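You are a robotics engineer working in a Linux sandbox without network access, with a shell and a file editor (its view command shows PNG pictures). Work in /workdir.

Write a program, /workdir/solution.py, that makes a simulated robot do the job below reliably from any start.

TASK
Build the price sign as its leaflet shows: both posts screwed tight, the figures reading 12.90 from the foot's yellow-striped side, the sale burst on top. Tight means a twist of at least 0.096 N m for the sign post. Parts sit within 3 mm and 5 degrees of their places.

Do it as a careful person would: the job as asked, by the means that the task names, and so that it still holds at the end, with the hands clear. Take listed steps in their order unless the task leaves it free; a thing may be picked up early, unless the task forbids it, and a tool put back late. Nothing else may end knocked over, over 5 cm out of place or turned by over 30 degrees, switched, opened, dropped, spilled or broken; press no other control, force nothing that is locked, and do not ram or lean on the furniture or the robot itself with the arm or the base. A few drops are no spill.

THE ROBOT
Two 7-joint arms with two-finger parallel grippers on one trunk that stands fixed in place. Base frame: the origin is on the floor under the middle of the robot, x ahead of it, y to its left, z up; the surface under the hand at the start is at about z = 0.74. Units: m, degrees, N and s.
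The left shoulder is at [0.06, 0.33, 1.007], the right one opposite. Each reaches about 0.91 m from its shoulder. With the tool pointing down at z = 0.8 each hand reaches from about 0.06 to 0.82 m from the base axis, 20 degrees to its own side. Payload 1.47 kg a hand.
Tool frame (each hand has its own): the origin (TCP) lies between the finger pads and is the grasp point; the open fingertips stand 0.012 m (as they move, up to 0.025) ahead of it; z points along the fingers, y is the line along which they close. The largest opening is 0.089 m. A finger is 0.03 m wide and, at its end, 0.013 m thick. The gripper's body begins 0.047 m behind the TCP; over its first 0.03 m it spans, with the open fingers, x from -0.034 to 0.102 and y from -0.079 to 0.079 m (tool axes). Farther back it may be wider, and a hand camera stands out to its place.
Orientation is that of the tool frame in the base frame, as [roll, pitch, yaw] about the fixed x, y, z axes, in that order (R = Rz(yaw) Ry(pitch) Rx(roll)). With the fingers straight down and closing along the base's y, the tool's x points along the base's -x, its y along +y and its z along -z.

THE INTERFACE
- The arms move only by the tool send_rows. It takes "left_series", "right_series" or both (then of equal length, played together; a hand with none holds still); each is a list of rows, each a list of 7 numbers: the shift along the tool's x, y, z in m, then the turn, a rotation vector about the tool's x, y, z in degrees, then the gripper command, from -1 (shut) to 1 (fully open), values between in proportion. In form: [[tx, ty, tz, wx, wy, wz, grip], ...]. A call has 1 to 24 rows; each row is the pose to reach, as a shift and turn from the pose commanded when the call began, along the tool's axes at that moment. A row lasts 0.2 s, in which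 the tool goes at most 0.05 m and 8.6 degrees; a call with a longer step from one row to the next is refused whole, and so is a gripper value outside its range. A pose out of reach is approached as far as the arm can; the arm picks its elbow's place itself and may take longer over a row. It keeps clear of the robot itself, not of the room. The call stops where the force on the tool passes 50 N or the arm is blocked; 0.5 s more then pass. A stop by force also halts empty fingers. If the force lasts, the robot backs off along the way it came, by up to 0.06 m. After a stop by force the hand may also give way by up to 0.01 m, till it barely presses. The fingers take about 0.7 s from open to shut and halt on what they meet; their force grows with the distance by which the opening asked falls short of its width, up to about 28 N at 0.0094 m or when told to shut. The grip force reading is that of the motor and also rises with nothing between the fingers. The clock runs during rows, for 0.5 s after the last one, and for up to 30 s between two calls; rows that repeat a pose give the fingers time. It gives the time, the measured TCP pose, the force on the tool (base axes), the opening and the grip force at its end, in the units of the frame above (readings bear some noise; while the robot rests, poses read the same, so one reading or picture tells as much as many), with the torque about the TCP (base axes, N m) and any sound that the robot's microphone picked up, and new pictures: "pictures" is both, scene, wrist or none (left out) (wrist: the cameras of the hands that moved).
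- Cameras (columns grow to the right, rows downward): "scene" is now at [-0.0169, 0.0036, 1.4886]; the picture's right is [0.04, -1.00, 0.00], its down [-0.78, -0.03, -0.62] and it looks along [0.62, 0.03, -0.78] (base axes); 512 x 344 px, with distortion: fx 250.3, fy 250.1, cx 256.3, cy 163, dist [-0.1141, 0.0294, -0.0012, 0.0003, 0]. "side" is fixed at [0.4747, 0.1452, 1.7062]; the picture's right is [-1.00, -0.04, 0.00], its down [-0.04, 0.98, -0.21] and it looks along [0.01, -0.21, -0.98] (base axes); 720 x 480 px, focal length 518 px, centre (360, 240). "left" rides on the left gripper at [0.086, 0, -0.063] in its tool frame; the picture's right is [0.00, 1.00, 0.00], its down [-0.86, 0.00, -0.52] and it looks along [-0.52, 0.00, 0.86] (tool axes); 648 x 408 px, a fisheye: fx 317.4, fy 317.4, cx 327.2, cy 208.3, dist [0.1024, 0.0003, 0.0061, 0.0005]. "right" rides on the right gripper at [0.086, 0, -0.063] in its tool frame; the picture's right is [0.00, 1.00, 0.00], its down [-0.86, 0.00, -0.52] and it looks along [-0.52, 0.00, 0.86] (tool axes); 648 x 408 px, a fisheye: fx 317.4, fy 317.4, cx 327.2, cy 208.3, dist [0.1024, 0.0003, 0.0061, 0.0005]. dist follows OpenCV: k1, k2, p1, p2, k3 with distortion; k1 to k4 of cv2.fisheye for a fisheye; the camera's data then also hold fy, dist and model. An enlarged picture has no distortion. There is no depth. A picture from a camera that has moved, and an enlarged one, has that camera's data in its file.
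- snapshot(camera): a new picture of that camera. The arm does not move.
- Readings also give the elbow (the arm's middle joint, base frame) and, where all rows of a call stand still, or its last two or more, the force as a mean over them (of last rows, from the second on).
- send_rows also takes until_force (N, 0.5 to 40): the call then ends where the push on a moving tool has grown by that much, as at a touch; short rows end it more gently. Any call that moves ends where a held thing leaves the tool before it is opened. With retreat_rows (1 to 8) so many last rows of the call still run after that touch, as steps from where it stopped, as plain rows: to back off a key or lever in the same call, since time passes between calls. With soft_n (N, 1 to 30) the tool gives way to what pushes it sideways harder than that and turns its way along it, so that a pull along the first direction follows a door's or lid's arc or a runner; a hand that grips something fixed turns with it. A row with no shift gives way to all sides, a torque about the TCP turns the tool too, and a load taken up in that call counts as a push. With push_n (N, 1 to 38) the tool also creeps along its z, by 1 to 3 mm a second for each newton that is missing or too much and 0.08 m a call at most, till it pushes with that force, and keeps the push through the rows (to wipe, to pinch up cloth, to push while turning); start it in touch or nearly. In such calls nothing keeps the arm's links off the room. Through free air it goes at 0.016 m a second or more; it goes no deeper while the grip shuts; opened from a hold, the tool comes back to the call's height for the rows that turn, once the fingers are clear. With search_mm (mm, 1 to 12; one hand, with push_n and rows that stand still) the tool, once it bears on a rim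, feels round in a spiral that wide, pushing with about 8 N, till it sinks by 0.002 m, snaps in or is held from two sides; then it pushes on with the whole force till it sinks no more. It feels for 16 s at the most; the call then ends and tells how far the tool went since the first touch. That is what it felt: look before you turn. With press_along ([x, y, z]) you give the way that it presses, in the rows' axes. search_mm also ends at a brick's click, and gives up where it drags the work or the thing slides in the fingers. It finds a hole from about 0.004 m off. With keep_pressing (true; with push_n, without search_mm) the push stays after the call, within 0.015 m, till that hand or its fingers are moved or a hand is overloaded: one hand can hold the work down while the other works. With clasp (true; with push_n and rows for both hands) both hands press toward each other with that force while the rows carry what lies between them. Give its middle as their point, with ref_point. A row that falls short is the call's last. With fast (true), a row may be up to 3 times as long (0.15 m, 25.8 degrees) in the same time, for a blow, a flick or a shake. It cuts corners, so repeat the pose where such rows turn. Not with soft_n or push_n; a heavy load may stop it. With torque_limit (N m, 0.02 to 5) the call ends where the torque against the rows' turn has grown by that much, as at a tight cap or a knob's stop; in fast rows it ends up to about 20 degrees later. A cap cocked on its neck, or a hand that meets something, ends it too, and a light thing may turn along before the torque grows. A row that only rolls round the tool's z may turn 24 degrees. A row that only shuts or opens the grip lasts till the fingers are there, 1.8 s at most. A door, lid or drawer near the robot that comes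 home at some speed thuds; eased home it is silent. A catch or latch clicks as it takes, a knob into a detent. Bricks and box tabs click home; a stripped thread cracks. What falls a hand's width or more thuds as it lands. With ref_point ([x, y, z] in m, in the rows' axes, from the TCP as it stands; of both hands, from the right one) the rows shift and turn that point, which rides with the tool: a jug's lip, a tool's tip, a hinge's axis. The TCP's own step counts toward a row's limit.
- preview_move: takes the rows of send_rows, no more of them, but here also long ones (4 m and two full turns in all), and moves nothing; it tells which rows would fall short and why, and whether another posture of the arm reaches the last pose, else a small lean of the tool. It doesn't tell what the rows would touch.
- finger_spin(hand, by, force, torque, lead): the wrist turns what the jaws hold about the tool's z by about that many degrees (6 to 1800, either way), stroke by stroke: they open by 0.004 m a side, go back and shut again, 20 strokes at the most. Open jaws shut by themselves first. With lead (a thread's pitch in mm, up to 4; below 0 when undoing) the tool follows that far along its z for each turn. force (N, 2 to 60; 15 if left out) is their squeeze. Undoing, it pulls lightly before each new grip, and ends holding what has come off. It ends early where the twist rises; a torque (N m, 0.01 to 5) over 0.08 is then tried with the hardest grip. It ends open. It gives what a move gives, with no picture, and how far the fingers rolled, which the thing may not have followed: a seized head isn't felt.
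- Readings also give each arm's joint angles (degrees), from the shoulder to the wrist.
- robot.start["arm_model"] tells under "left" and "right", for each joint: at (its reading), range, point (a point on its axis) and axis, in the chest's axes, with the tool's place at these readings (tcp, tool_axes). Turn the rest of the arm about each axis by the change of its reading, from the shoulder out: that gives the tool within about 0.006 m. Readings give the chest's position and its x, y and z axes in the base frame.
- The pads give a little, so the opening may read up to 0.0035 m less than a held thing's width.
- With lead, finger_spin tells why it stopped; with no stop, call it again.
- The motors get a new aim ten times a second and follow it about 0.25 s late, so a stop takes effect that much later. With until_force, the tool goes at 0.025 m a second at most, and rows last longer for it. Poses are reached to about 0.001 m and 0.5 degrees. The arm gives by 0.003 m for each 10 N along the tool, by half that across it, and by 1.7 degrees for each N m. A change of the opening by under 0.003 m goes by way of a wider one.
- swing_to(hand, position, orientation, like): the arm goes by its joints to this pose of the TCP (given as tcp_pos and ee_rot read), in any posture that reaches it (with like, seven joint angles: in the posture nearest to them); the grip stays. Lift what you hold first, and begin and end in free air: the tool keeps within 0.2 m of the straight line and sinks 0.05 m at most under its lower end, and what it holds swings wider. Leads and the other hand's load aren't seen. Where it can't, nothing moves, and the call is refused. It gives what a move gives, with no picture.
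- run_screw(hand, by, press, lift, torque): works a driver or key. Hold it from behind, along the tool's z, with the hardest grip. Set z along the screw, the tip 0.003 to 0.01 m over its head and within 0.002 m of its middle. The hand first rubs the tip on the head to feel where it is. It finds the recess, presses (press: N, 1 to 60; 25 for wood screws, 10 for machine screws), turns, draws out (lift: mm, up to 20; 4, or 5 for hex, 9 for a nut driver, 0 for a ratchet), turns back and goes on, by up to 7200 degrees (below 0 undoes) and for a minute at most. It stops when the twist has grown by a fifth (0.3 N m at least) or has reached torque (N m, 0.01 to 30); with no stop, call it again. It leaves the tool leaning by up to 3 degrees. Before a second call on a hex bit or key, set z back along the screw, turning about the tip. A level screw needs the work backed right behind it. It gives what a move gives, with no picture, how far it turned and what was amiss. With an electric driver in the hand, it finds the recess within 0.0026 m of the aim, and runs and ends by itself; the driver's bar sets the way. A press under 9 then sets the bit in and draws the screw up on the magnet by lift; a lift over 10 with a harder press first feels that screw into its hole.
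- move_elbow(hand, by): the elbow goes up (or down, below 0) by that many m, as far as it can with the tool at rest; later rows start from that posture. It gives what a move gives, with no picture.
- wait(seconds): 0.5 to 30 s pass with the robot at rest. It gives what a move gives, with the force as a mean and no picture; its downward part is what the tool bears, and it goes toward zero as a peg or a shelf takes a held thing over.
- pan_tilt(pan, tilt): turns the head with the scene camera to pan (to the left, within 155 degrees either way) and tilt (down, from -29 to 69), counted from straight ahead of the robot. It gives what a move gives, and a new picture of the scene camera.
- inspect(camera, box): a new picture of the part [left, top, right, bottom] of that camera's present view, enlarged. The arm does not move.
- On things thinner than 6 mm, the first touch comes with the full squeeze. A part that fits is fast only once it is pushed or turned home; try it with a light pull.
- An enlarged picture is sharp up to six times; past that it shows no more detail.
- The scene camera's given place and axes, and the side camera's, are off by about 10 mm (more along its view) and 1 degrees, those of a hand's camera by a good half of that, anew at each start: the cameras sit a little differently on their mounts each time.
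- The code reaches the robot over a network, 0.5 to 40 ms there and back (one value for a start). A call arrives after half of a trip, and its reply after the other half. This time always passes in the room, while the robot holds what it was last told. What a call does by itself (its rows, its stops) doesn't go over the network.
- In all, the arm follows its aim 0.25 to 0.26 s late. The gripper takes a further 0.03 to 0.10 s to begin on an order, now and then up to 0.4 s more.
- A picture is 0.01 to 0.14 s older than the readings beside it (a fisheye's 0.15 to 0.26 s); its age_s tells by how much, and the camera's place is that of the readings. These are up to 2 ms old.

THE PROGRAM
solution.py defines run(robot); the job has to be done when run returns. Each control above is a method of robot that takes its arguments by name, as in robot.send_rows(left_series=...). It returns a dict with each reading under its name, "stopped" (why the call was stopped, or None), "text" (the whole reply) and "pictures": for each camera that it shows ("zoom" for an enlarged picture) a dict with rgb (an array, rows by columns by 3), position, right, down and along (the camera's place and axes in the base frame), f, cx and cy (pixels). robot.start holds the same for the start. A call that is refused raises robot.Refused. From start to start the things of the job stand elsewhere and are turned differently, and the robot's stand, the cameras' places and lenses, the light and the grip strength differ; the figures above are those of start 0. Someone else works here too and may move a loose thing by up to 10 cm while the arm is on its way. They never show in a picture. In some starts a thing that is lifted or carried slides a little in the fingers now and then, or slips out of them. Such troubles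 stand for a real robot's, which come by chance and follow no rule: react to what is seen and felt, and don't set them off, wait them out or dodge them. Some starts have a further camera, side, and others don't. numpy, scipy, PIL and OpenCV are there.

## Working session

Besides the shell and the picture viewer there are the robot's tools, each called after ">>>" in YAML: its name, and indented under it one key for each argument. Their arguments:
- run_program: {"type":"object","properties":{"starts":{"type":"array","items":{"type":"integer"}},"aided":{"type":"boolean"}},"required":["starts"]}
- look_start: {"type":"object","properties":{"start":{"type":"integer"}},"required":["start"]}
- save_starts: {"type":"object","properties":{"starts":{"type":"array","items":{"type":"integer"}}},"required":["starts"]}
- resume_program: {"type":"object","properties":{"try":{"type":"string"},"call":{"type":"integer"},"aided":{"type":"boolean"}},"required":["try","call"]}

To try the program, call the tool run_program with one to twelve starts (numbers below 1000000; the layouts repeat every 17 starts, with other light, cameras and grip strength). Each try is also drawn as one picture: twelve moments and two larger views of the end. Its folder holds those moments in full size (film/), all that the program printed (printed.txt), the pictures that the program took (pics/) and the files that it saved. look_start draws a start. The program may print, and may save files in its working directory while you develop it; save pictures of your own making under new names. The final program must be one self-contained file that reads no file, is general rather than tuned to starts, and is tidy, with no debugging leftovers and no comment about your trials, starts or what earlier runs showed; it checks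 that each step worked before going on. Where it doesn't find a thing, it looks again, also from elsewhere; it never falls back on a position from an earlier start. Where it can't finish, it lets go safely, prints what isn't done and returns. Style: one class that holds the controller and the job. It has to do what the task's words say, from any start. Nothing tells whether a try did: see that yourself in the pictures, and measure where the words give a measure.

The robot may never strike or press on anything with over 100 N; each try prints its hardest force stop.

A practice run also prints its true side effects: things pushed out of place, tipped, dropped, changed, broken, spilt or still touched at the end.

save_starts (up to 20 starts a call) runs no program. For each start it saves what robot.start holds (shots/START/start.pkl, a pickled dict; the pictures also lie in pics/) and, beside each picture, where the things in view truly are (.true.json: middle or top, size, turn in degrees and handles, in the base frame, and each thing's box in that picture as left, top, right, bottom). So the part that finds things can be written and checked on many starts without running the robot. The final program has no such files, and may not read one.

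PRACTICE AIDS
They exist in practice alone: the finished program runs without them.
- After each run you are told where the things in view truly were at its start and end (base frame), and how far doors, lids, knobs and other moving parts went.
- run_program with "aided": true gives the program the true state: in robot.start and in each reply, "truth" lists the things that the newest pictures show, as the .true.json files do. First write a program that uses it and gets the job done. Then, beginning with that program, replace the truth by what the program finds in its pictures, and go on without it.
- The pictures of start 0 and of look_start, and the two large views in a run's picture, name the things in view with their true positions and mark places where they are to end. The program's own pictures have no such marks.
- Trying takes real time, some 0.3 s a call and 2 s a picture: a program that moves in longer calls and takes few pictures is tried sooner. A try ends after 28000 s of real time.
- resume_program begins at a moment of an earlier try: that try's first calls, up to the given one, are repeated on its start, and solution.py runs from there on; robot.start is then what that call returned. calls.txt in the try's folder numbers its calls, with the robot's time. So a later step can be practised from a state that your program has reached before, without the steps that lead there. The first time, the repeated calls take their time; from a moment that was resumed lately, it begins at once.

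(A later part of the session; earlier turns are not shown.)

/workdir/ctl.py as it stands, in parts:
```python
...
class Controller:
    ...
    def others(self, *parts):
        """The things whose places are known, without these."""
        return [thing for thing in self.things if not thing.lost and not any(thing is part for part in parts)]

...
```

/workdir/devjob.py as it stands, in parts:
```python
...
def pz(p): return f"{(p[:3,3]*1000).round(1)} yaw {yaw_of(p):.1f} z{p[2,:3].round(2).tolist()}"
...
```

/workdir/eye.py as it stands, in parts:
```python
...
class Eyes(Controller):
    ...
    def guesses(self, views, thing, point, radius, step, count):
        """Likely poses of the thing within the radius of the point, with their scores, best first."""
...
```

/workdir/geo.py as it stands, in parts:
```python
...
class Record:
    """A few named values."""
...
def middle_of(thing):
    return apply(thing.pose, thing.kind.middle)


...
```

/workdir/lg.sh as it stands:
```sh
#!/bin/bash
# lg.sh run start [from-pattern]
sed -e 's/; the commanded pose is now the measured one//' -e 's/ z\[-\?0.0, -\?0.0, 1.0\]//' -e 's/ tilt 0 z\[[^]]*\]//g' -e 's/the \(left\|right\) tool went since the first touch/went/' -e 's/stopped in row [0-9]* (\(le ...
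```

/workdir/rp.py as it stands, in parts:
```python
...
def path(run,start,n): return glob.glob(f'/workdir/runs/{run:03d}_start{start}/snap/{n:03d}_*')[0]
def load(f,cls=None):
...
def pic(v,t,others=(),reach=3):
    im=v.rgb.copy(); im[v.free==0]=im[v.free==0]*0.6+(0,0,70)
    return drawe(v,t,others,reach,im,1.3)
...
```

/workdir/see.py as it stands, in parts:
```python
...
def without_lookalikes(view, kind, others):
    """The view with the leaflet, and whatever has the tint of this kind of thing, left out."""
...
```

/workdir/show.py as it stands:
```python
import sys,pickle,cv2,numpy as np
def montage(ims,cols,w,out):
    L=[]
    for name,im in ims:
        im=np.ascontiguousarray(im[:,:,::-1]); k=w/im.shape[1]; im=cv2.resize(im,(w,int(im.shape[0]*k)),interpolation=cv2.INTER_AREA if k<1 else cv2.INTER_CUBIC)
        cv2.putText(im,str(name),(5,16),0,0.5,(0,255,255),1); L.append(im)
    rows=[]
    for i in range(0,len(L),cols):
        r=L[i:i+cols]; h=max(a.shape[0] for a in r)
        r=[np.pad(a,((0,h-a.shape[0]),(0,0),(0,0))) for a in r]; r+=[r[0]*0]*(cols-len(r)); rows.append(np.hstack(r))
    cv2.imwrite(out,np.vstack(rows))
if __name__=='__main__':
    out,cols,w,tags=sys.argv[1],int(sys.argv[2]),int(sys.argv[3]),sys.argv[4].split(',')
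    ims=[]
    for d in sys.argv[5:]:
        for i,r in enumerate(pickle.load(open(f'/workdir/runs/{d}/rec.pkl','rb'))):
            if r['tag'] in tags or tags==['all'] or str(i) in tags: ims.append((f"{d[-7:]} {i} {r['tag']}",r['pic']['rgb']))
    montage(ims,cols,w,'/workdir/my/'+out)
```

```bash
cd /workdir && ./lg.sh 38 1126 170 | grep -v "route (" | awk '/TAKE rail/{f=1} f' | grep -v "exam.*foot\|PLACED" | head -110
```

```text
170 c120 [39] TAKE rail left cost 8.1 rest [700. -60. 740.] yaw -45.0 firm lean 12
178 c124 [40] conf 7 rail None share 0.94 moved 0.5 0.1 | err [-0.6 0.7 0.5] -0.1
188 c133 [40] gauge 8 rail True share 0.95 [ 0.3 -0. -1.7] [-0. -0.3 -0. ] | err [ 0. 0. -2.3] -0.3
194 c136 [40] touch 23.3 above aim
194 c136 [40] lower rail True off [ 0.8 0.2 -1.7]
198 c139 [43] PULL inf 0.7251091115924857 ('left', array([ -67.5, -116.9, 0. ]), np.False_, np.float64(5.4))
205 c143 [43] conf 9 foot None share 0.98 moved 0.6 0.0 | err [0.2 0.1 0.5] 0.5
245 c166 [47] exam 11 post l True 2 share 0.90 [599.3 266.8 748. ] yaw -135.1 | err [-0. 0.3 0.5] 0.0
245 c166 [47] TAKE post left cost 0.0 final firm lean 0
263 c178 [47] conf 12 foot None share 0.97 moved 0.8 0.0 | err [-0.3 -1.3 0.5] 0.2
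272 c186 [47] touch 36.1 above aim
273 c187 [47] touch 36.1 above aim
273 c188 [47] ! send_rows ['went: [-0.0021, 0.0011, -0.0007]']
291 c188 [47] lower post True off [ 0.7 -2.9 3. ]
378 c206 [48] exam 13 post l True 2 share 0.84 [596.2 94.2 757. ] yaw 9.2 | err [ 0.2 0.2 -0.5] 0.0
385 c212 [49] exam 14 post l True 2 share 0.69 [541.9 210.2 748. ] yaw -135.1 | err [-0. -0.2 0.5] 0.0
385 c212 [49] TAKE post left cost 0.1 final firm lean 0
407 c228 [50] conf 15 foot None share 0.92 moved 3.2 0.8 | err [-1.3 -0.5 0.5] -0.6
415 c234 [50] touch 29.6 above aim
415 c234 [50] lower post True off [-0.6 -0.6 4.6]
504 c252 [51] exam 16 post l True 2 share 0.87 [714.8 112.1 757. ] yaw 8.4 | err [ 0.8 -0. -0.5] 0.0
510 c258 [51] exam 17 rail l True 2 share 0.92 [701. -60.4 740. ] yaw -45.3 | err [-0.4 0.4 0.5] -0.3
514 c260 [52] TAKE rail right cost 0.5 final firm lean 12
520 c264 [52] conf 18 rail None share 0.95 moved 0.2 0.1 | err [-0.6 0.4 0.5] -0.4
533 c273 [52] conf 19 foot None share 0.97 moved 0.3 0.1 | err [-0.1 -0.8 0.5] -0.5
533 c274 [53] gauge 20 rail True share 0.94 [-0.2 0. -1.2] [0. 0.5 0. ] | err [-0.3 -0.2 -1.8] -0.7
544 c282 [53] touch 24.1 above aim
544 c282 [53] lower rail True off [-0.2 0.6 -0.9]
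556 c292 [53] exam 21 rail r True 2 share 0.87 [654.5 102.5 827. ] yaw 8.5 | err [-0.4 0.6 -0.5] -0.5
567 c300 [54] exam 22 tile1 l True 2 share 0.92 [553.9 -6.8 748. ] yaw -45.0 | err [-0.2 0.1 -0. ] -0.0
567 c300 [55] TAKE tile1 left cost 0.0 final firm lean 0
586 c313 [55] DROP tile1 [573.7 37.3 907.1] yaw 17.9
586 c314 [55] ! send_rows ['heard: thud']
589 c316 [55] MISHAP the tile slipped out of the fingers
598 c341 [59] likely tile1 [(0.86, [597, 14, 742]), (0.65, [572, 13, 774])]
617 c351 [62] exam 23 tile1 l True 3 share 0.79 [585. 39.4 742.3] yaw 25.0 z[-0.0, 1.0, 0.0] | err [-0.2 0.1 0.3] 0.0 tilt 90 z[0.74, 0.745]
642 c367 [64] exam 25 rail l True 2 share 0.77 [655. 102.5 827. ] yaw 8.6 | err [ 0. 0.5 -0.5] -0.4
656 c375 [67] exam 26 tile1 l True 2 share 0.70 [584.9 39.3 742.3] yaw 25.2 z[0.0, 1.0, 0.0] | err [-0.2 -0. 0.3] 0.2 tilt 90 z[0.74, 0.745]
656 c375 [68] TAKE tile1 left cost 29.7 rest [467.2 172.9 742.2] yaw -165.0 z[0.0, 1.0, 0.0] side lean 90
666 c382 [68] touch 6.4 above aim
667 c383 [68] MISHAP the fingers missed the tile
691 c401 [70] exam 28 rail l True 2 share 0.94 [654.8 102.5 827. ] yaw 8.5 | err [-0.1 0.5 -0.5] -0.5
708 c409 [73] exam 29 tile1 r True 2 share 0.74 [584.8 39.2 742.3] yaw 25.1 z[0.0, 1.0, 0.0] | err [-0.4 -0.2 0.3] 0.1 tilt 90 z[0.74, 0.745]
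708 c409 [75] TAKE tile1 right cost 29.7 rest [467.2 172.9 742.2] yaw -165.0 z[0.0, 1.0, 0.0] side lean 90
719 c415 [75] touch 6.5 above aim
720 c416 [75] MISHAP the fingers missed the tile
746 c434 [76] exam 31 rail r True 2 share 0.96 [654.5 102.7 827. ] yaw 8.4 | err [-0.4 0.7 -0.5] -0.6
764 c442 [79] exam 32 tile1 l True 2 share 0.81 [584.9 39.4 742.3] yaw 25.0 z[-0.0, 1.0, 0.0] | err [-0.3 0. 0.3] 0.0 tilt 90 z[0.74, 0.745]
764 c442 [81] TAKE tile1 left cost 31.2 rest [467.2 172.9 742.2] yaw -165.0 z[0.0, 1.0, 0.0] side lean 90
780 c450 [81] touch 6.4 above aim
780 c451 [81] MISHAP the fingers missed the tile
804 c469 [83] exam 34 rail l True 2 share 0.94 [654.6 102.4 827. ] yaw 8.5 | err [-0.3 0.5 -0.5] -0.5
820 c477 [86] exam 35 tile1 r True 2 share 0.74 [584.8 39.1 742.3] yaw 25.1 z[0.0, 1.0, 0.0] | err [-0.3 -0.3 0.3] 0.1 tilt 90 z[0.74, 0.745]
820 c477 [87] TAKE tile1 right cost 31.2 rest [467.2 172.9 742.2] yaw -165.0 z[0.0, 1.0, 0.0] side lean 90
832 c483 [87] touch 6.5 above aim
832 c484 [87] MISHAP the fingers missed the tile
859 c502 [89] exam 37 rail r True 2 share 0.96 [654.6 102.7 827. ] yaw 8.4 | err [-0.3 0.8 -0.5] -0.6
877 c510 [92] exam 38 tile1 l True 2 share 0.79 [584.8 39. 742.3] yaw 25.5 z[-0.0, 1.0, -0.0] | err [-0.1 -0.3 0.3] 0.5 tilt 90 z[0.74, 0.745]
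877 c510 [94] TAKE tile1 left cost 32.6 rest [467.2 172.9 742.2] yaw -165.0 z[0.0, 1.0, 0.0] side lean 90
893 c518 [94] touch 6.1 above aim
894 c519 [94] MISHAP the fingers missed the tile
917 c537 [95] exam 40 rail l True 2 share 0.94 [654.4 102.7 827. ] yaw 8.5 | err [-0.5 0.7 -0.5] -0.5
933 c545 [98] exam 41 tile1 r True 2 share 0.76 [584.9 39.2 742.3] yaw 25.1 z[0.0, 1.0, 0.0] | err [-0.2 -0.1 0.3] 0.1 tilt 90 z[0.74, 0.745]
933 c545 [100] TAKE tile1 right cost 32.7 rest [467.2 172.9 742.2] yaw -165.0 z[0.0, 1.0, 0.0] side lean 90
945 c551 [100] touch 6.2 above aim
946 c552 [100] MISHAP the fingers missed the tile
972 c570 [101] exam 43 rail r True 2 share 0.95 [654.7 102.5 827. ] yaw 8.4 | err [-0.2 0.6 -0.5] -0.6
992 c579 [104] exam 44 tile1 l True 2 share 0.75 [585.1 39.3 742.3] yaw 25.2 z[-0.0, 1.0, 0.0] | err [ 0. -0.1 0.3] 0.2 tilt 90 z[0.74, 0.745]
992 c579 [106] TAKE tile1 left cost 34.1 rest [467.2 172.9 742.2] yaw -165.0 z[0.0, 1.0, 0.0] side lean 90
1007 c587 [107] touch 6.5 above aim
1008 c588 [107] MISHAP the fingers missed the tile
1032 c606 [108] exam 46 rail l True 2 share 0.93 [654.7 102.2 827. ] yaw 8.5 | err [-0.3 0.2 -0.5] -0.5
1048 c614 [111] exam 47 tile1 r True 2 share 0.75 [584.9 39. 742.3] yaw 25.1 z[0.0, 1.0, 0.0] | err [-0.2 -0.4 0.3] 0.1 tilt 90 z[0.74, 0.745]
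1048 c614 [113] TAKE tile1 right cost 34.3 rest [467.2 172.9 742.2] yaw -165.0 z[0.0, 1.0, 0.0] side lean 90
1062 c622 [113] touch 6.3 above aim
1063 c623 [113] MISHAP the fingers missed the tile
1089 c641 [115] exam 49 rail r True 2 share 0.94 [654.5 102.5 827. ] yaw 8.5 | err [-0.4 0.6 -0.5] -0.5
1106 c649 [118] exam 50 tile1 l True 2 share 0.77 [584.7 39.2 742.3] yaw 25.1 z[-0.0, 1.0, 0.0] | err [-0.4 -0.2 0.3] 0.1 tilt 90 z[0.74, 0.745]
1106 c649 [119] TAKE tile1 left cost 35.7 rest [467.2 172.9 742.2] yaw -165.0 z[0.0, 1.0, 0.0] side lean 90
1122 c657 [120] touch 6.4 above aim
1123 c658 [120] MISHAP the fingers missed the tile
1146 c676 [121] exam 52 rail l True 2 share 0.94 [654.8 102.5 827. ] yaw 8.5 | err [-0.2 0.5 -0.5] -0.5
1163 c684 [124] exam 53 tile1 r True 2 share 0.75 [584.8 39. 742.3] yaw 25.1 z[0.0, 1.0, 0.0] | err [-0.3 -0.3 0.3] 0.1 tilt 90 z[0.74, 0.745]
1163 c684 [125] TAKE tile1 right cost 35.7 rest [467.2 172.9 742.2] yaw -165.0 z[0.0, 1.0, 0.0] side lean 90
1176 c692 [126] touch 6.3 above aim
1177 c693 [126] MISHAP the fingers missed the tile
1203 c711 [127] exam 55 rail r True 2 share 0.96 [654.5 102.6 827. ] yaw 8.4 | err [-0.4 0.7 -0.5] -0.6
1220 c719 [130] exam 56 tile1 l True 2 share 0.72 [584.7 39.2 742.3] yaw 25.1 z[-0.0, 1.0, 0.0] | err [-0.4 -0.2 0.3] 0.1 tilt 90 z[0.74, 0.745]
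1220 c719 [131] TAKE tile1 left cost 37.2 rest [467.2 172.9 742.2] yaw -165.0 z[0.0, 1.0, 0.0] side lean 90
1236 c727 [131] touch 6.1 above aim
1236 c728 [131] MISHAP the fingers missed the tile
1260 c746 [133] exam 58 rail l True 2 share 0.95 [654.6 102.3 827. ] yaw 8.5 | err [-0.3 0.4 -0.5] -0.5
1277 c754 [136] exam 59 tile1 r True 2 share 0.75 [584.8 39.2 742.3] yaw 25.2 z[0.0, 1.0, 0.0] | err [-0.3 -0.1 0.3] 0.2 tilt 90 z[0.74, 0.745]
1277 c754 [138] TAKE tile1 right cost 37.2 rest [467.2 172.9 742.2] yaw -165.0 z[0.0, 1.0, 0.0] side lean 90
1290 c762 [138] touch 6.2 above aim
1291 c763 [138] MISHAP the fingers missed the tile
1318 c781 [140] exam 61 rail r True 2 share 0.95 [655. 102.6 827. ] yaw 8.4 | err [ 0.1 0.6 -0.5] -0.6
1335 c789 [143] exam 62 tile1 l True 2 share 0.76 [584.9 39.2 742.3] yaw 25.0 z[-0.0, 1.0, 0.0] | err [-0.3 -0.2 0.3] -0.0 tilt 90 z[0.74, 0.745]
1335 c789 [144] TAKE tile1 left cost 38.7 rest [467.2 172.9 742.2] yaw -165.0 z[0.0, 1.0, 0.0] side lean 90
1350 c796 [144] touch 6.4 above aim
1351 c797 [144] MISHAP the fingers missed the tile
1376 c815 [146] exam 64 rail l True 2 share 0.95 [654.7 102.4 827. ] yaw 8.5 | err [-0.3 0.4 -0.5] -0.5
1392 c823 [149] exam 65 tile1 r True 2 share 0.74 [584.7 38.9 742.3] yaw 25.1 z[0.0, 1.0, 0.0] | err [-0.4 -0.4 0.3] 0.1 tilt 90 z[0.74, 0.745]
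1392 c823 [150] TAKE tile1 right cost 38.8 rest [467.2 172.9 742.2] yaw -165.0 z[0.0, 1.0, 0.0] side lean 90
1404 c829 [150] touch 6.1 above aim
1405 c830 [150] MISHAP the fingers missed the tile
1431 c848 [152] exam 67 rail r True 2 share 0.94 [654.6 102.7 827. ] yaw 8.5 | err [-0.3 0.7 -0.5] -0.5
1449 c856 [155] exam 68 tile1 l True 2 share 0.84 [585. 39.6 742.3] yaw 25.1 z[-0.0, 1.0, 0.0] | err [-0.1 0.2 0.3] 0.1 tilt 90 z[0.74, 0.745]
1449 c856 [156] TAKE tile1 left cost 40.1 rest [467.2 172.9 742.2] yaw -165.0 z[0.0, 1.0, 0.0] side lean 90
1462 c862 [157] touch 6.4 above aim
```

```bash
cd /workdir && for d in runs/0[123]*_start*; do s=${d##*start}; if [ $((s % 17)) = 6 ] && [ -f $d/log.txt ]; then echo "$d: $(grep -A7 'TAKE rail' $d/log.txt | grep 'TAKE\|shut\|MISHAP\|gauge' | head -4 | cut -d' ' -f4- | cut -c1-70 | tr '\n' ';')"; fi; done; ./lg.sh 38 1126 170 | grep -v "route (" | grep -v "exam.*foot\|PLACED\|exam.*rail" | tail -32; python rp.py a.png 4 400 38:1128:12,13 38:1126:23
```

```text
runs/012_start40: 
runs/024_start6: 
runs/027_start57: TAKE rail left cost 0.0 final firm lean 0;  shut 0.0119 [-0.2  1.  -0.2];gauge 15 rail  True share 0.90 [0.3 0.  0.8] [ 0.   0.6 -0. ] | err [ ;
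runs/029_start74: TAKE rail left cost 0.0 final firm lean 0;  shut 0.0116 [-0.5 -0.6  1.2];gauge 15 rail  True share 0.93 [-0.   0.  -1.6] [ 0.  -0.4  0. ] | err;
runs/030_start91: TAKE rail left cost 0.0 final firm lean 0;  shut 0.0118 [0.3 0.9 1.3];gauge 21 rail  True share 0.92 [-0.  -0.  -0.5] [-0.   0.5 -0. ] | err;
runs/035_start1111: TAKE rail left cost 0.0 final firm lean 0;  shut 0.0116 [-0.3 -0.1  0. ];gauge 16 rail  True share 0.94 [-0.1  0.  -0.4] [ 0.   0.1 -0. ] | err;
runs/036_start1111: TAKE rail left cost 0.0 final firm lean 0;  shut 0.0115 [-0.4 -0.1  0. ];MISHAP the rail slipped out of the fingers;TAKE rail left cost 18.5 rest [400.  60. 740.] yaw 134.9 z[0.0, 0.0, 1;
runs/038_start1128: TAKE rail left cost 0.0 final firm lean 0;  shut 0.0116 [-0.4 -0.1  0.3];MISHAP the rail slipped out of the fingers;
2030 c1207 [215] MISHAP the fingers missed the tile
2070 c1233 [219] exam 101 tile1 r True 2 share 0.75 [584.8 39.2 742.3] yaw 25.1 z[0.0, 1.0, 0.0] | err [-0.3 -0.2 0.3] 0.1 tilt 90 z[0.74, 0.745]
2070 c1233 [221] TAKE tile1 right cost 47.7 rest [467.2 172.9 742.2] yaw -165.0 z[0.0, 1.0, 0.0] side lean 90
2081 c1239 [221] touch 6.3 above aim
2082 c1240 [221] MISHAP the fingers missed the tile
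2126 c1266 [225] exam 104 tile1 l True 2 share 0.70 [584.7 39. 742.3] yaw 25.0 z[-0.0, 1.0, 0.0] | err [-0.5 -0.4 0.3] 0.0 tilt 90 z[0.74, 0.745]
2126 c1266 [228] SLIDE tile1 ('lead', None) ('left', array([55., -0., -0.]), 'lean 20') from [596.5 13.6 742.3]
2141 c1272 [228] touch 11.5 above aim
2167 c1288 [233] exam 105 tile1 r True 3 share 0.81 [584.6 39.3 742.3] yaw 25.1 z[0.0, 1.0, 0.0] | err [-0.5 -0.1 0.3] 0.1 tilt 90 z[0.74, 0.745]
2167 c1288 [237] SLIDE tile1 ('lead', 0) ('right', array([ 72.4, -19.4, -0. ]), 'lean 0') from [596.5 13.9 742.3]
2182 c1293 [237] touch 5.9 above aim
2206 c1308 [244] exam 106 tile1 r True 3 share 0.67 [620.5 36.1 742.3] yaw 19.3 z[0.0, 1.0, -0.0] | err [-0.2 -0.3 0.3] 0.3 tilt 90 z[0.74, 0.745]
2206 c1308 [245] TAKE tile1 right cost 28.6 rest [467.2 172.9 742.2] yaw -165.0 z[0.0, 1.0, 0.0] side lean 90
2236 c1320 [246] gauge 107 tile1 True share 0.93 [-0. -0.1 0.1] [-1.9 -0. -0. ] | err [-0.1 0.2 0.2] 0.3 tilt 90 z[0.785, 0.79]
2242 c1324 [247] touch 26.2 above aim
2242 c1324 [247] lower tile1 True off [-0.8 1.2 0.5]
2264 c1339 [253] exam 108 tile1 l True 3 share 0.65 [468. 172.6 745.5] yaw -165.5 z[-0.13, 0.99, 0.0] | err [-0. -0.3 3.6] -0.5 tilt 90 z[0.74, 0.745] <<<<<
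2264 c1339 [255] TAKE tile1 left cost 14.7 rest [554.1 -6.8 748. ] yaw 135.0 side lean 60
2278 c1346 [255] touch 0.3 above aim
2280 c1348 [255] MISHAP the fingers missed the tile
2316 c1373 [262] exam 111 tile1 l True 3 share 0.74 [480.2 225.5 742.3] yaw -9.0 z[-0.0, 1.0, -0.0] | err [0.8 0.9 0.3] 180.0 tilt 90 z[0.74, 0.745]
2323 c1375 [263] TAKE tile1 right cost 28.1 rest [479.8 239.8 742.2] yaw -45.0 z[0.0, 1.0, 0.0] side lean 90
2341 c1389 [264] gauge 112 tile1 True share 0.95 [-0.1 -0.5 -0. ] [ 0. -0. -0.8] | err [ 0.7 -0.6 -0.2] -179.9 tilt 89 z[0.784, 0.789]
2348 c1394 [264] touch 25.5 above aim
2348 c1394 [264] lower tile1 True off [ 0.2 0.5 -0.4]
2365 c1405 [268] exam 113 tile1 l True 2 share 0.65 [479.8 240.3 742.3] yaw -45.4 z[0.0, 1.0, -0.0] | err [-0.2 0.7 0.3] 179.6 tilt 90 z[0.74, 0.745]
2365 c1405 [270] TAKE tile1 left cost 14.9 rest [554.1 -6.8 748. ] yaw 135.0 side lean 60
2382 c1417 [270] ! REFUSED swing_to it found no way there; nothing moved
2393 c1422 [271] gauge 114 tile1 True share 0.93 [-0. -0.6 -0.8] [-1.1 0. -0. ] | err [-0.3 0.4 -0.7] 180.0 tilt 179 z[0.793, 0.85]
2402 c1428 [271] touch 24.0 above aim
2402 c1428 [271] lower tile1 True off [-0.4 0.4 -1. ]
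2416 c1436 [271] END ['tile1', 'tile2', 'tile9', 'tile0', 'burst']
```

View /workdir/my/a.png

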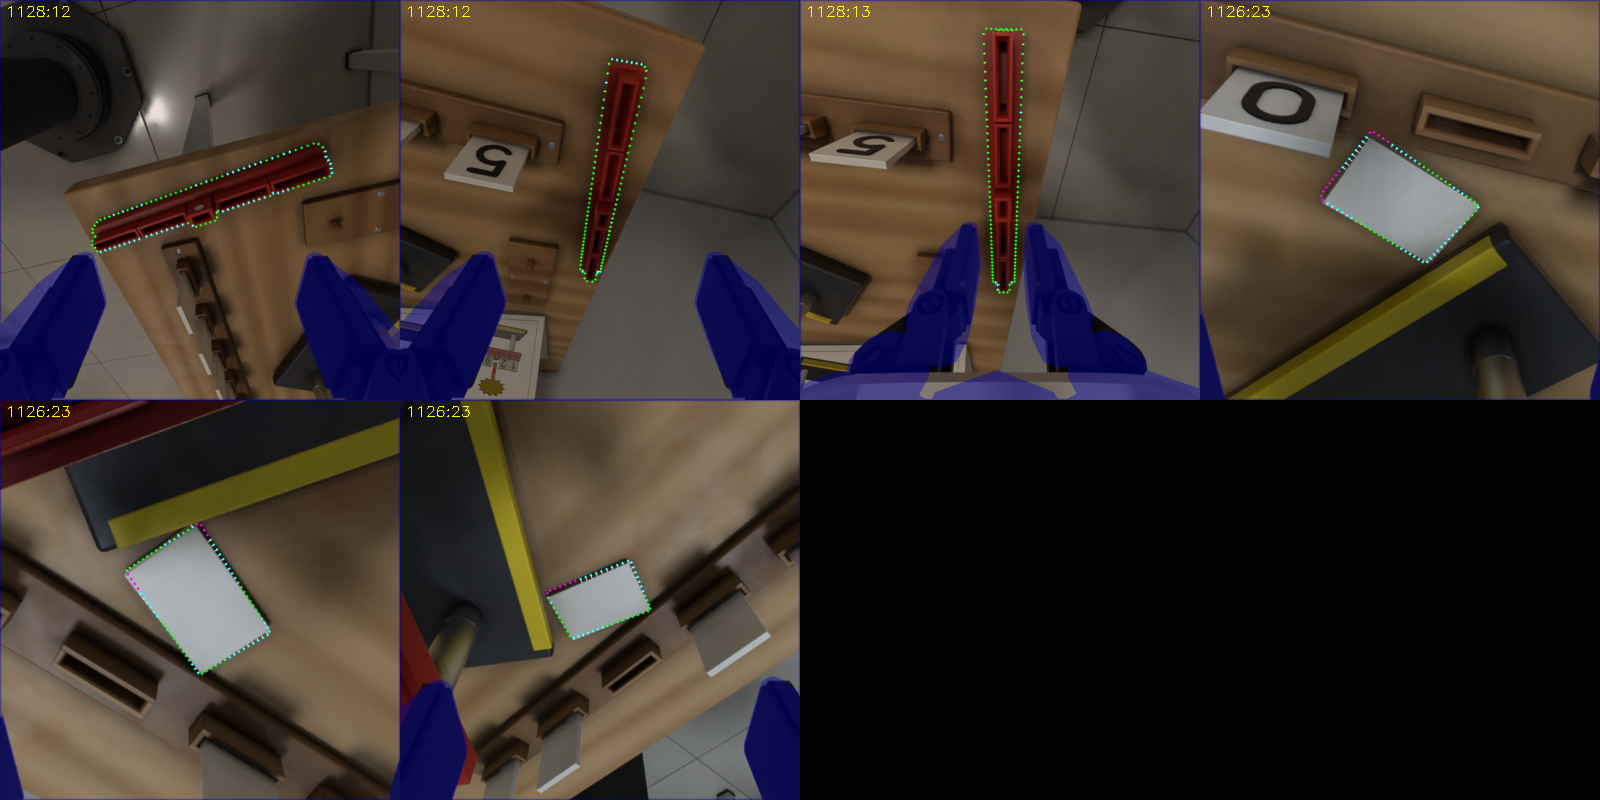

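```bash
cd /workdir && sed -n 212,226p runs/038_start1128/calls.txt; echo; sed -n 251,263p runs/036_start1111/calls.txt; echo; for f in runs/0[23]*/log.txt; do grep -B3 -A1 "rail slipped" $f | grep -v route | sed "s|^|${f:5:14} |" | cut -c1-170; done; ls runs/038_start1128/pics | sed -n 95,112p | tr '\n' ' '
```

```text
212 400.1 s swing_to
213 400.8 s send_rows
214 400.8 s inspect
215 402.3 s send_rows
216 403.2 s send_rows
217 404.1 s send_rows
218 406.2 s send_rows
219 407.5 s send_rows
220 409.2 s send_rows
221 410.7 s send_rows
222 411.8 s send_rows
223 412.9 s send_rows
224 414.6 s send_rows
225 416.3 s swing_to
226 417.0 s send_rows

251 465.2 s inspect
252 466.6 s send_rows
253 467.5 s send_rows
254 468.5 s send_rows
255 470.6 s send_rows
256 471.5 s send_rows
257 472.4 s send_rows
258 473.8 s send_rows
259 475.5 s send_rows
260 476.6 s send_rows
261 477.9 s send_rows
262 479.6 s send_rows
263 481.5 s swing_to

023_start50/lo 142 c126 [21] conf 6 rail None share 0.95 moved 0.3 0.1 | err [-0.1  0.1  0.5] 0.0 tilt 0 z[0.74, 0.779]
023_start50/lo 146 c129 [21]   shut 0.0118 [ 0.   0.5 -0.8]
023_start50/lo 146 c130 [21]   ! send_rows ['stopped in row 6 (right hand): the held thing left the tool; the commanded pose is now the measured one']
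023_start50/lo 148 c130 [21] MISHAP the rail slipped out of the fingers
023_start50/lo 162 c140 [22] exam 7 foot r True 2 share 0.98 [711.5  23.2 740. ] yaw -35.4 z[-0.0, -0.0, 1.0] | err [ 0.  -0.9  0.5] -0.4 tilt 0 z[0.74, 0.769]
027_start52/lo 150 c119 [28] TAKE rail right cost 8.0 rest [680. -40. 740.] yaw -45.0 z[0.0, 0.0, 1.0] firm lean 12
027_start52/lo 156 c123 [29] conf 7 rail None share 0.95 moved 0.4 0.0 | err [-0.7 -0.   0.5] 0.5 tilt 0 z[0.74, 0.779]
027_start52/lo 162 c127 [29]   shut 0.0117 [-0.7 -0.1  0.2]
027_start52/lo 163 c128 [29] MISHAP the rail slipped out of the fingers
027_start52/lo 173 c153 [34] likely rail [(0.83, [601, 69, 760]), (0.62, [561, 87, 776])]
027_start55/lo 163 c124 [28] conf 7 rail None share 0.95 moved 1.0 0.0 | err [-1.   0.3  0.5] -0.1 tilt 0 z[0.74, 0.779]
027_start55/lo 168 c127 [28]   shut 0.0114 [0.7 0.5 0.2]
027_start55/lo 168 c128 [28]   ! send_rows ['stopped in row 6 (left hand): the held thing left the tool; the commanded pose is now the measured one']
027_start55/lo 170 c128 [28] MISHAP the rail slipped out of the fingers
027_start55/lo 178 c153 [34] likely rail [(0.84, [700, -25, 760]), (0.38, [732, -114, 751])]
029_start76/lo 466 c255 [34] conf 16 rail None share 0.94 moved 0.3 0.0 | err [-0.5  0.1  0.5] -0.3 tilt 0 z[0.74, 0.779]
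029_start76/lo 476 c263 [34]   shut 0.0115 [-1.1 -0.4  0.3]
029_start76/lo 476 c264 [34]   ! send_rows ['stopped in row 6 (left hand): the held thing left the tool; the commanded pose is now the measured one']
029_start76/lo 478 c264 [34] MISHAP the rail slipped out of the fingers
029_start81/lo 390 c214 [29] conf 13 rail None share 0.96 moved 0.3 0.1 | err [0.1 0.1 0.5] 0.1 tilt 0 z[0.74, 0.779]
029_start81/lo 398 c220 [29]   shut 0.0118 [-0.2  0.6  0.7]
029_start81/lo 400 c222 [29]   ! send_rows ['heard: thud']
029_start81/lo 402 c222 [29] MISHAP the rail slipped out of the fingers
030_start85/lo 398 c222 [29] DROP rail [514.4  20.7 890.1] yaw 148.5 z[0.0, -0.0, 1.0]
030_start85/lo 398 c223 [29]   ! send_rows ['heard: thud']
030_start85/lo 401 c225 [29] MISHAP the rail slipped out of the fingers
030_start89/lo 704 c412 [52] DROP rail [685.9  41.3 889.6] yaw 7.7 z[0.0, 0.01, 1.0]
030_start89/lo 704 c413 [52]   ! send_rows ['heard: thud']
030_start89/lo 708 c415 [52] MISHAP the rail slipped out of the fingers
030_start93/lo 472 c257 [36]   shut 0.0115 [ 0.  -0.1  0.4]
030_start93/lo 478 c261 [37] DROP rail [674.4  71.6 890.6] yaw 131.1 z[0.01, -0.03, 1.0]
030_start93/lo 481 c264 [37] MISHAP the rail slipped out of the fingers
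030_start94/lo 448 c253 [32] conf 15 rail None share 0.96 moved 0.1 0.0 | err [-0.1 -0.1  0.5] -0.1 tilt 0 z[0.74, 0.779]
030_start94/lo 457 c260 [32]   shut 0.0115 [-0.5 -1.3  0.7]
030_start94/lo 461 c262 [32] MISHAP the rail slipped out of the fingers
035_start1103/ 468 c255 [39] conf 16 rail None share 0.94 moved 0.5 0.0 | err [-0.3 -0.5  0.5] -0.3 tilt 0 z[0.74, 0.779]
035_start1103/ 477 c263 [39]   shut 0.0118 [-1.  -0.4 -0.4]
035_start1103/ 479 c265 [39]   ! send_rows ['heard: thud']
035_start1103/ 482 c265 [39] MISHAP the rail slipped out of the fingers
035_start1103/ --
035_start1103/ 545 c322 [52] conf 20 rail None share 0.94 moved 0.8 0.2 | err [-0.8  0.7  0.5] -0.5 tilt 0 z[0.74, 0.779]
035_start1103/ 553 c328 [52]   shut 0.0116 [-0.2  1.   0.6]
035_start1103/ 554 c329 [52] MISHAP the rail slipped out of the fingers
036_start1111/ 465 c251 [44] conf 15 rail None share 0.94 moved 0.4 0.0 | err [0.2 0.2 0.5] 0.4 tilt 0 z[0.74, 0.779]
036_start1111/ 474 c258 [44]   shut 0.0115 [-0.4 -0.1  0. ]
036_start1111/ 476 c259 [44] MISHAP the rail slipped out of the fingers
036_start1111/ --
036_start1111/ 608 c344 [85]   touch 1.7 above aim
036_start1111/ 610 c346 [85]   shut 0.0198 [0.4 0.7 0.2]
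036_start1111/ 612 c348 [85]   ! swing_to ['heard: thud', 'stopped (left hand): the held thing left the tool; the commanded pose is now the measured one']
036_start1111/ 617 c348 [85] MISHAP the rail slipped out of the fingers
036_start1111/ 617 c349 [85]   ! send_rows ['heard: thud, thud']
037_start1113/ 423 c219 [43]   ! REFUSED swing_to it found no way there; nothing moved
037_start1113/ 434 c224 [44] gauge 14 rail  True share 0.91 [-1.4 -0.  -7.2] [-0.   2.6  0. ] | err [ 0.4 -0.3 -0.4] -0.2 tilt 1 z[0.774, 0.817]
037_start1113/ 440 c228 [44] MISHAP the rail slipped out of the fingers
038_start1125/ 419 c234 [40]   shut 0.0116 [ 0.2 -0.6 -0.3]
038_start1125/ 428 c238 [40] DROP rail [591.9  25.3 890.5] yaw 94.4 z[-0.01, 0.08, 1.0]
038_start1125/ 431 c241 [40] MISHAP the rail slipped out of the fingers
038_start1128/ 401 c214 [41] conf 13 rail None share 0.96 moved 0.4 0.1 | err [0.1 0.1 0.5] 0.3 tilt 0 z[0.74, 0.779]
038_start1128/ 408 c219 [41]   shut 0.0116 [-0.4 -0.1  0.3]
038_start1128/ 411 c221 [41] MISHAP the rail slipped out of the fingers
038_start1128/ 411 c222 [41]   ! send_rows ['heard: thud']
038_start1129/ 467 c240 [52] DROP rail [625.7  30.5 889.7] yaw -74.7 z[-0.0, 0.0, 1.0]
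038_start1129/ 467 c241 [52]   ! send_rows ['heard: thud']
038_start1129/ 470 c243 [52] MISHAP the rail slipped out of the fingers
038_start1133/ 524 c271 [58]   shut 0.0116 [-0.2 -0.1 -0.2]
038_start1133/ 534 c276 [58] DROP rail [605.4 106.9 889.9] yaw 89.2 z[-0.01, 0.0, 1.0]
038_start1133/ 537 c279 [58] MISHAP the rail slipped out of the fingers
090_zoom.json 090_zoom.png 091_zoom.json 091_zoom.png 092_zoom.json 092_zoom.png 093_zoom.json 093_zoom.png 094_zoom.json 094_zoom.png 095_zoom.json 095_zoom.png 096_zoom.json 096_zoom.png 097_zoom.json 097_zoom.png 098_zoom.json 098_zoom.png 
```

```bash
cd /workdir && ./lg.sh 38 1132 190 | grep -v "route (" | awk '/TAKE burst/{f=1} f' | grep -v "likely burst \[\]" | head -40
```

```text
1162 c692 [127] TAKE burst right cost 0.7 final firm lean 23
1180 c705 [128] DROP burst [685. -54.8 917. ] yaw 162.1 z[0.0, 0.06, 1.0]
1180 c706 [128] ! send_rows ['heard: thud']
1184 c708 [128] MISHAP the burst slipped out of the fingers
1190 c732 [139] likely burst [(0.33, [677, -17, 780]), (0.31, [665, 12, 796])]
1223 c743 [147] exam 60 burst r False 3 share 0.08 [626.6 -48.3 756.3] yaw 31.6 z[-0.93, 0.0, 0.37] | err [-22.5 -8. -22.6] 49.6 tilt 12 z[0.74, 0.867] <<<<<
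1246 c753 [153] exam 61 burst r False 3 share 0.08 [617.6 48.5 772.3] yaw -37.6 z[-0.93, 0.0, 0.37] | err [-35. 21. -6.6] -19.6 tilt 12 z[0.74, 0.867] <<<<<
1265 c763 [161] exam 62 burst r False 3 share 0.01 [691.7 -54.6 740.6] yaw 162.9 z[-0.09, 0.02, 1.0] | err [ 0. 44.6 1.8] 0.9 tilt 12 z[0.74, 0.867] <<<<<
1280 c769 [162] likely burst [(0.41, [687, -96, 780]), (0.37, [678, -126, 796])]
1293 c778 [170] exam 63 burst r False 3 share 0.01 [ 685.4 -155.8 756.3] yaw 88.5 z[-0.93, -0.0, 0.37] | err [-13. -87. -22.6] -73.5 tilt 12 z[0.74, 0.867] <<<<<
1310 c787 [178] exam 64 burst r False 3 share 0.00 [ 670.4 -185.2 772.3] yaw 82.2 z[-0.93, -0.0, 0.37] | err [ -21.5 -117. -6.6] -79.8 tilt 12 z[0.74, 0.867] <<<<<
1408 c836 [187] likely burst [(0.35, [794, -31, 780])]
1428 c847 [197] exam 65 burst r False 3 share 0.09 [851.1 -47.6 756.3] yaw 164.3 z[-0.93, 0.0, 0.37] | err [ 93.5 -22.5 -22.6] 2.3 tilt 12 z[0.74, 0.867] <<<<<
1583 c940 [213] END ['burst']
```

View /workdir/runs/038_start1132/film.png

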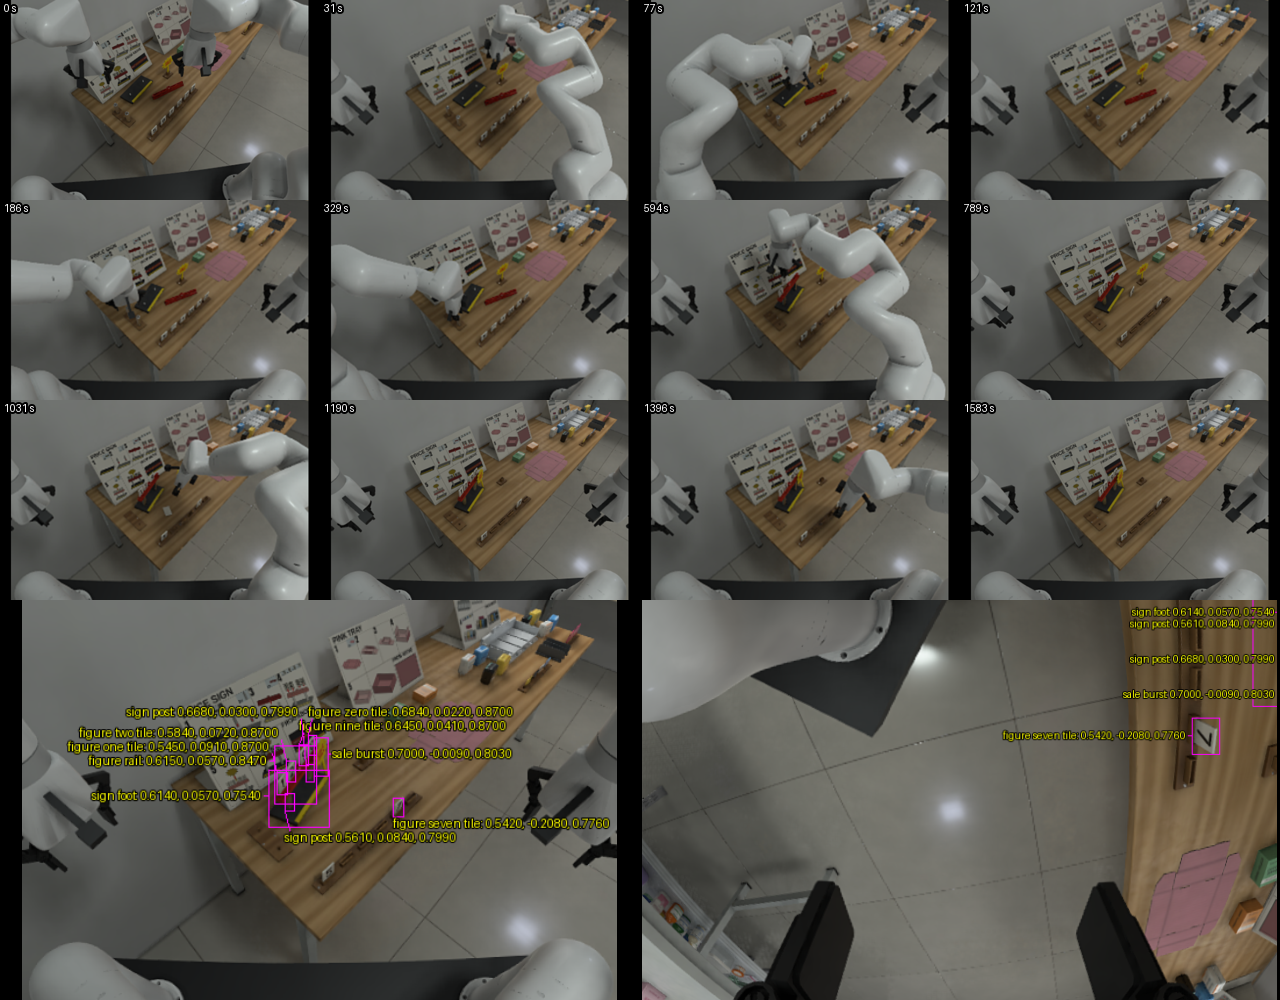

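```bash
cd /workdir && cat t19.py; cat > t27.py <<'EOF'
from rp import *
ims=[]
for n in (60,61,62):
    j,t,vs=load(path(38,1132,n)); print(n,len(vs),j.fresh and [x for x in j.fresh if 'burst' in x['name']])
    g=j.guesses(vs,t,middle_of(t),0.08,0.002,2)
    for s,p in g[:8]:
        f=j.fit(vs,t,p,(36,24,16,10,6,3))
        print('  %.2f'%s,pz(p),'->','%.2f %.0f'%(f.share,f.evidence),pz(f.pose))
    ims+=[(n,pic(without_lookalikes(v,t.kind,j.others(t)),Record(kind=t.kind,pose=g[0][1]),j.others(t))) for v in vs]
montage(ims,3,450,'/workdir/my/a.png')
EOF
python t27.py
```

```text
from feas import *
class K(J):
    def views_of(s,t,c,*a,**k): r=s.vv[:c]; s.vv=s.vv[c:]; return r
for a in sys.argv[1:]:
    j,t,vs=load(path(*map(int,a.split(':'))),K); j.vv=vs; t0=time.time(); r=j.examine(t)
    print(a,r,'%.2f'%agreement(vs,t,j.others(t))[0],Dev.vs(j,t),'%.0fs'%(time.time()-t0))
60 3 [{'name': 'sale burst', 'centre': [0.7, -0.009, 0.803], 'size': [0.112, 0.004, 0.129], 'yaw': -18.0, 'tilt': 12, 'foot_top_z': [0.74, 0.867]}]
  0.15 [ 688.1 -104.3  756.3] yaw 86.0 z[-0.93, -0.0, 0.37] -> 0.18 -53 [681.5 -99.6 750.5] yaw 86.4 z[-0.94, 0.04, 0.35]
  0.14 [673.6 -73.9 758. ] yaw 156.8 z[0.0, 1.0, 0.0] -> 0.09 -71 [674.1 -65.8 752.9] yaw 154.8 z[-0.05, 1.0, 0.05]
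  0.12 [636.5  51.8 758. ] yaw 60.7 z[0.0, 1.0, 0.0] -> 0.16 -40 [643.6  57.3 740. ] yaw 62.4 z[0.24, 0.93, 0.28]
  0.11 [626.7  60.  756.3] yaw -46.5 z[-0.93, 0.0, 0.37] -> 0.19 -39 [617.1  64.9 759.6] yaw -57.3 z[-0.95, -0.07, 0.29]
  0.09 [620.7  63.9 742. ] yaw 65.7 z[0.0, 1.0, 0.0] -> 0.11 -29 [627.   70.1 731.2] yaw 59.9 z[0.06, 0.98, 0.17]
  0.09 [682.6 -56.3 742. ] yaw 161.8 z[0.0, 1.0, 0.0] -> 0.17 -46 [684.5 -51.5 752.1] yaw 160.6 z[-0.0, 0.99, 0.13]
  0.07 [609.3  51.7 772.3] yaw -36.4 z[-0.93, -0.0, 0.37] -> 0.16 -66 [615.3  65.4 780.9] yaw -26.0 z[-0.96, 0.09, 0.27]
  0.03 [693.5 -16.6 740. ] yaw -36.4 z[0.0, 0.0, 1.0] -> 0.97 251 [695.7 -20.6 740.2] yaw -17.8 z[-0.0, -0.2, 0.98]
61 3 [{'name': 'sale burst', 'centre': [0.7, -0.009, 0.803], 'size': [0.112, 0.004, 0.129], 'yaw': -18.0, 'tilt': 12, 'foot_top_z': [0.74, 0.867]}]
  0.16 [621.1  42.3 756.3] yaw -31.3 z[-0.93, 0.0, 0.37] -> 0.21 -47 [603.5  24.9 766.5] yaw -24.9 z[-0.92, -0.04, 0.38]
  0.14 [759.7 -36.8 756.3] yaw 151.7 z[-0.93, 0.0, 0.37] -> 0.21 -42 [758.2 -31.7 760.1] yaw 149.5 z[-0.89, -0.05, 0.45]
  0.10 [644.3 -70.3 758. ] yaw 131.5 z[0.0, 1.0, 0.0] -> 0.05 -92 [644.7 -72.4 750.4] yaw 132.8 z[-0.11, 0.99, 0.11]
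  0.10 [ 726.8 -106.4  758. ] yaw 177.0 z[0.0, 1.0, 0.0] -> 0.08 -82 [ 730.9 -100.2  763.2] yaw -179.8 z[-0.25, 0.96, -0.11]
  0.09 [652.3 -60.7 742. ] yaw 131.5 z[0.0, 1.0, 0.0] -> 0.07 -71 [657.5 -63.3 731.8] yaw 134.9 z[-0.25, 0.94, 0.23]
  0.08 [ 728.8 -102.4  742. ] yaw 177.0 z[0.0, 1.0, 0.0] -> 0.05 -79 [730.3 -95.6 736.8] yaw 178.6 z[-0.0, 1.0, -0.02]
  0.08 [758.4 -30.8 772.3] yaw 156.8 z[-0.93, 0.0, 0.37] -> 0.23 -40 [770.  -30.4 799.3] yaw 159.5 z[-0.98, 0.0, 0.2]
  0.08 [604.8  29.2 772.3] yaw -21.2 z[-0.93, -0.0, 0.37] -> 0.21 -45 [603.2  24.6 767.2] yaw -24.5 z[-0.92, -0.04, 0.39]
62 3 [{'name': 'sale burst', 'centre': [0.7, -0.009, 0.803], 'size': [0.112, 0.004, 0.129], 'yaw': -18.0, 'tilt': 12, 'foot_top_z': [0.74, 0.867]}]
  0.14 [ 694.2 -122.1  756.3] yaw 86.0 z[-0.93, 0.0, 0.37] -> 0.19 -53 [ 690.7 -125.3  763.2] yaw 91.2 z[-0.96, 0.04, 0.29]
  0.11 [777.6 -32.7 758. ] yaw -107.2 z[0.0, 1.0, 0.0] -> 0.15 -49 [773.5 -33.9 756.6] yaw -109.8 z[0.17, 0.99, -0.0]
  0.10 [784.5 -40.  742. ] yaw -112.2 z[0.0, 1.0, 0.0] -> 0.15 -49 [773.6 -33.4 753.8] yaw -108.6 z[0.22, 0.97, 0.02]
  0.10 [704.1 -10.7 772.3] yaw -92.0 z[-0.93, 0.0, 0.37] -> 0.10 -96 [702.   -9.4 772.1] yaw -89.7 z[-0.89, -0.0, 0.46]
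  0.10 [705.3   2.9 772.3] yaw -92.0 z[-0.93, 0.0, 0.37] -> 0.10 -99 [702.4  -2.  779.3] yaw -88.5 z[-0.93, 0.01, 0.37]
  0.10 [ 702.8 -100.4  740. ] yaw -92.0 z[0.0, 0.0, 1.0] -> 0.12 -82 [ 700.8 -104.3  742.6] yaw -91.8 z[0.04, -0.03, 1.0]
  0.10 [654.7 -83.4 758. ] yaw 141.6 z[0.0, 1.0, 0.0] -> 0.04 -89 [647.1 -71.6 749.7] yaw 133.9 z[-0.02, 1.0, 0.09]
  0.08 [686.6 -97.7 742. ] yaw 156.8 z[0.0, 1.0, 0.0] -> 0.06 -71 [690.9 -93.2 744.4] yaw 157.8 z[0.12, 0.99, -0.06]
```

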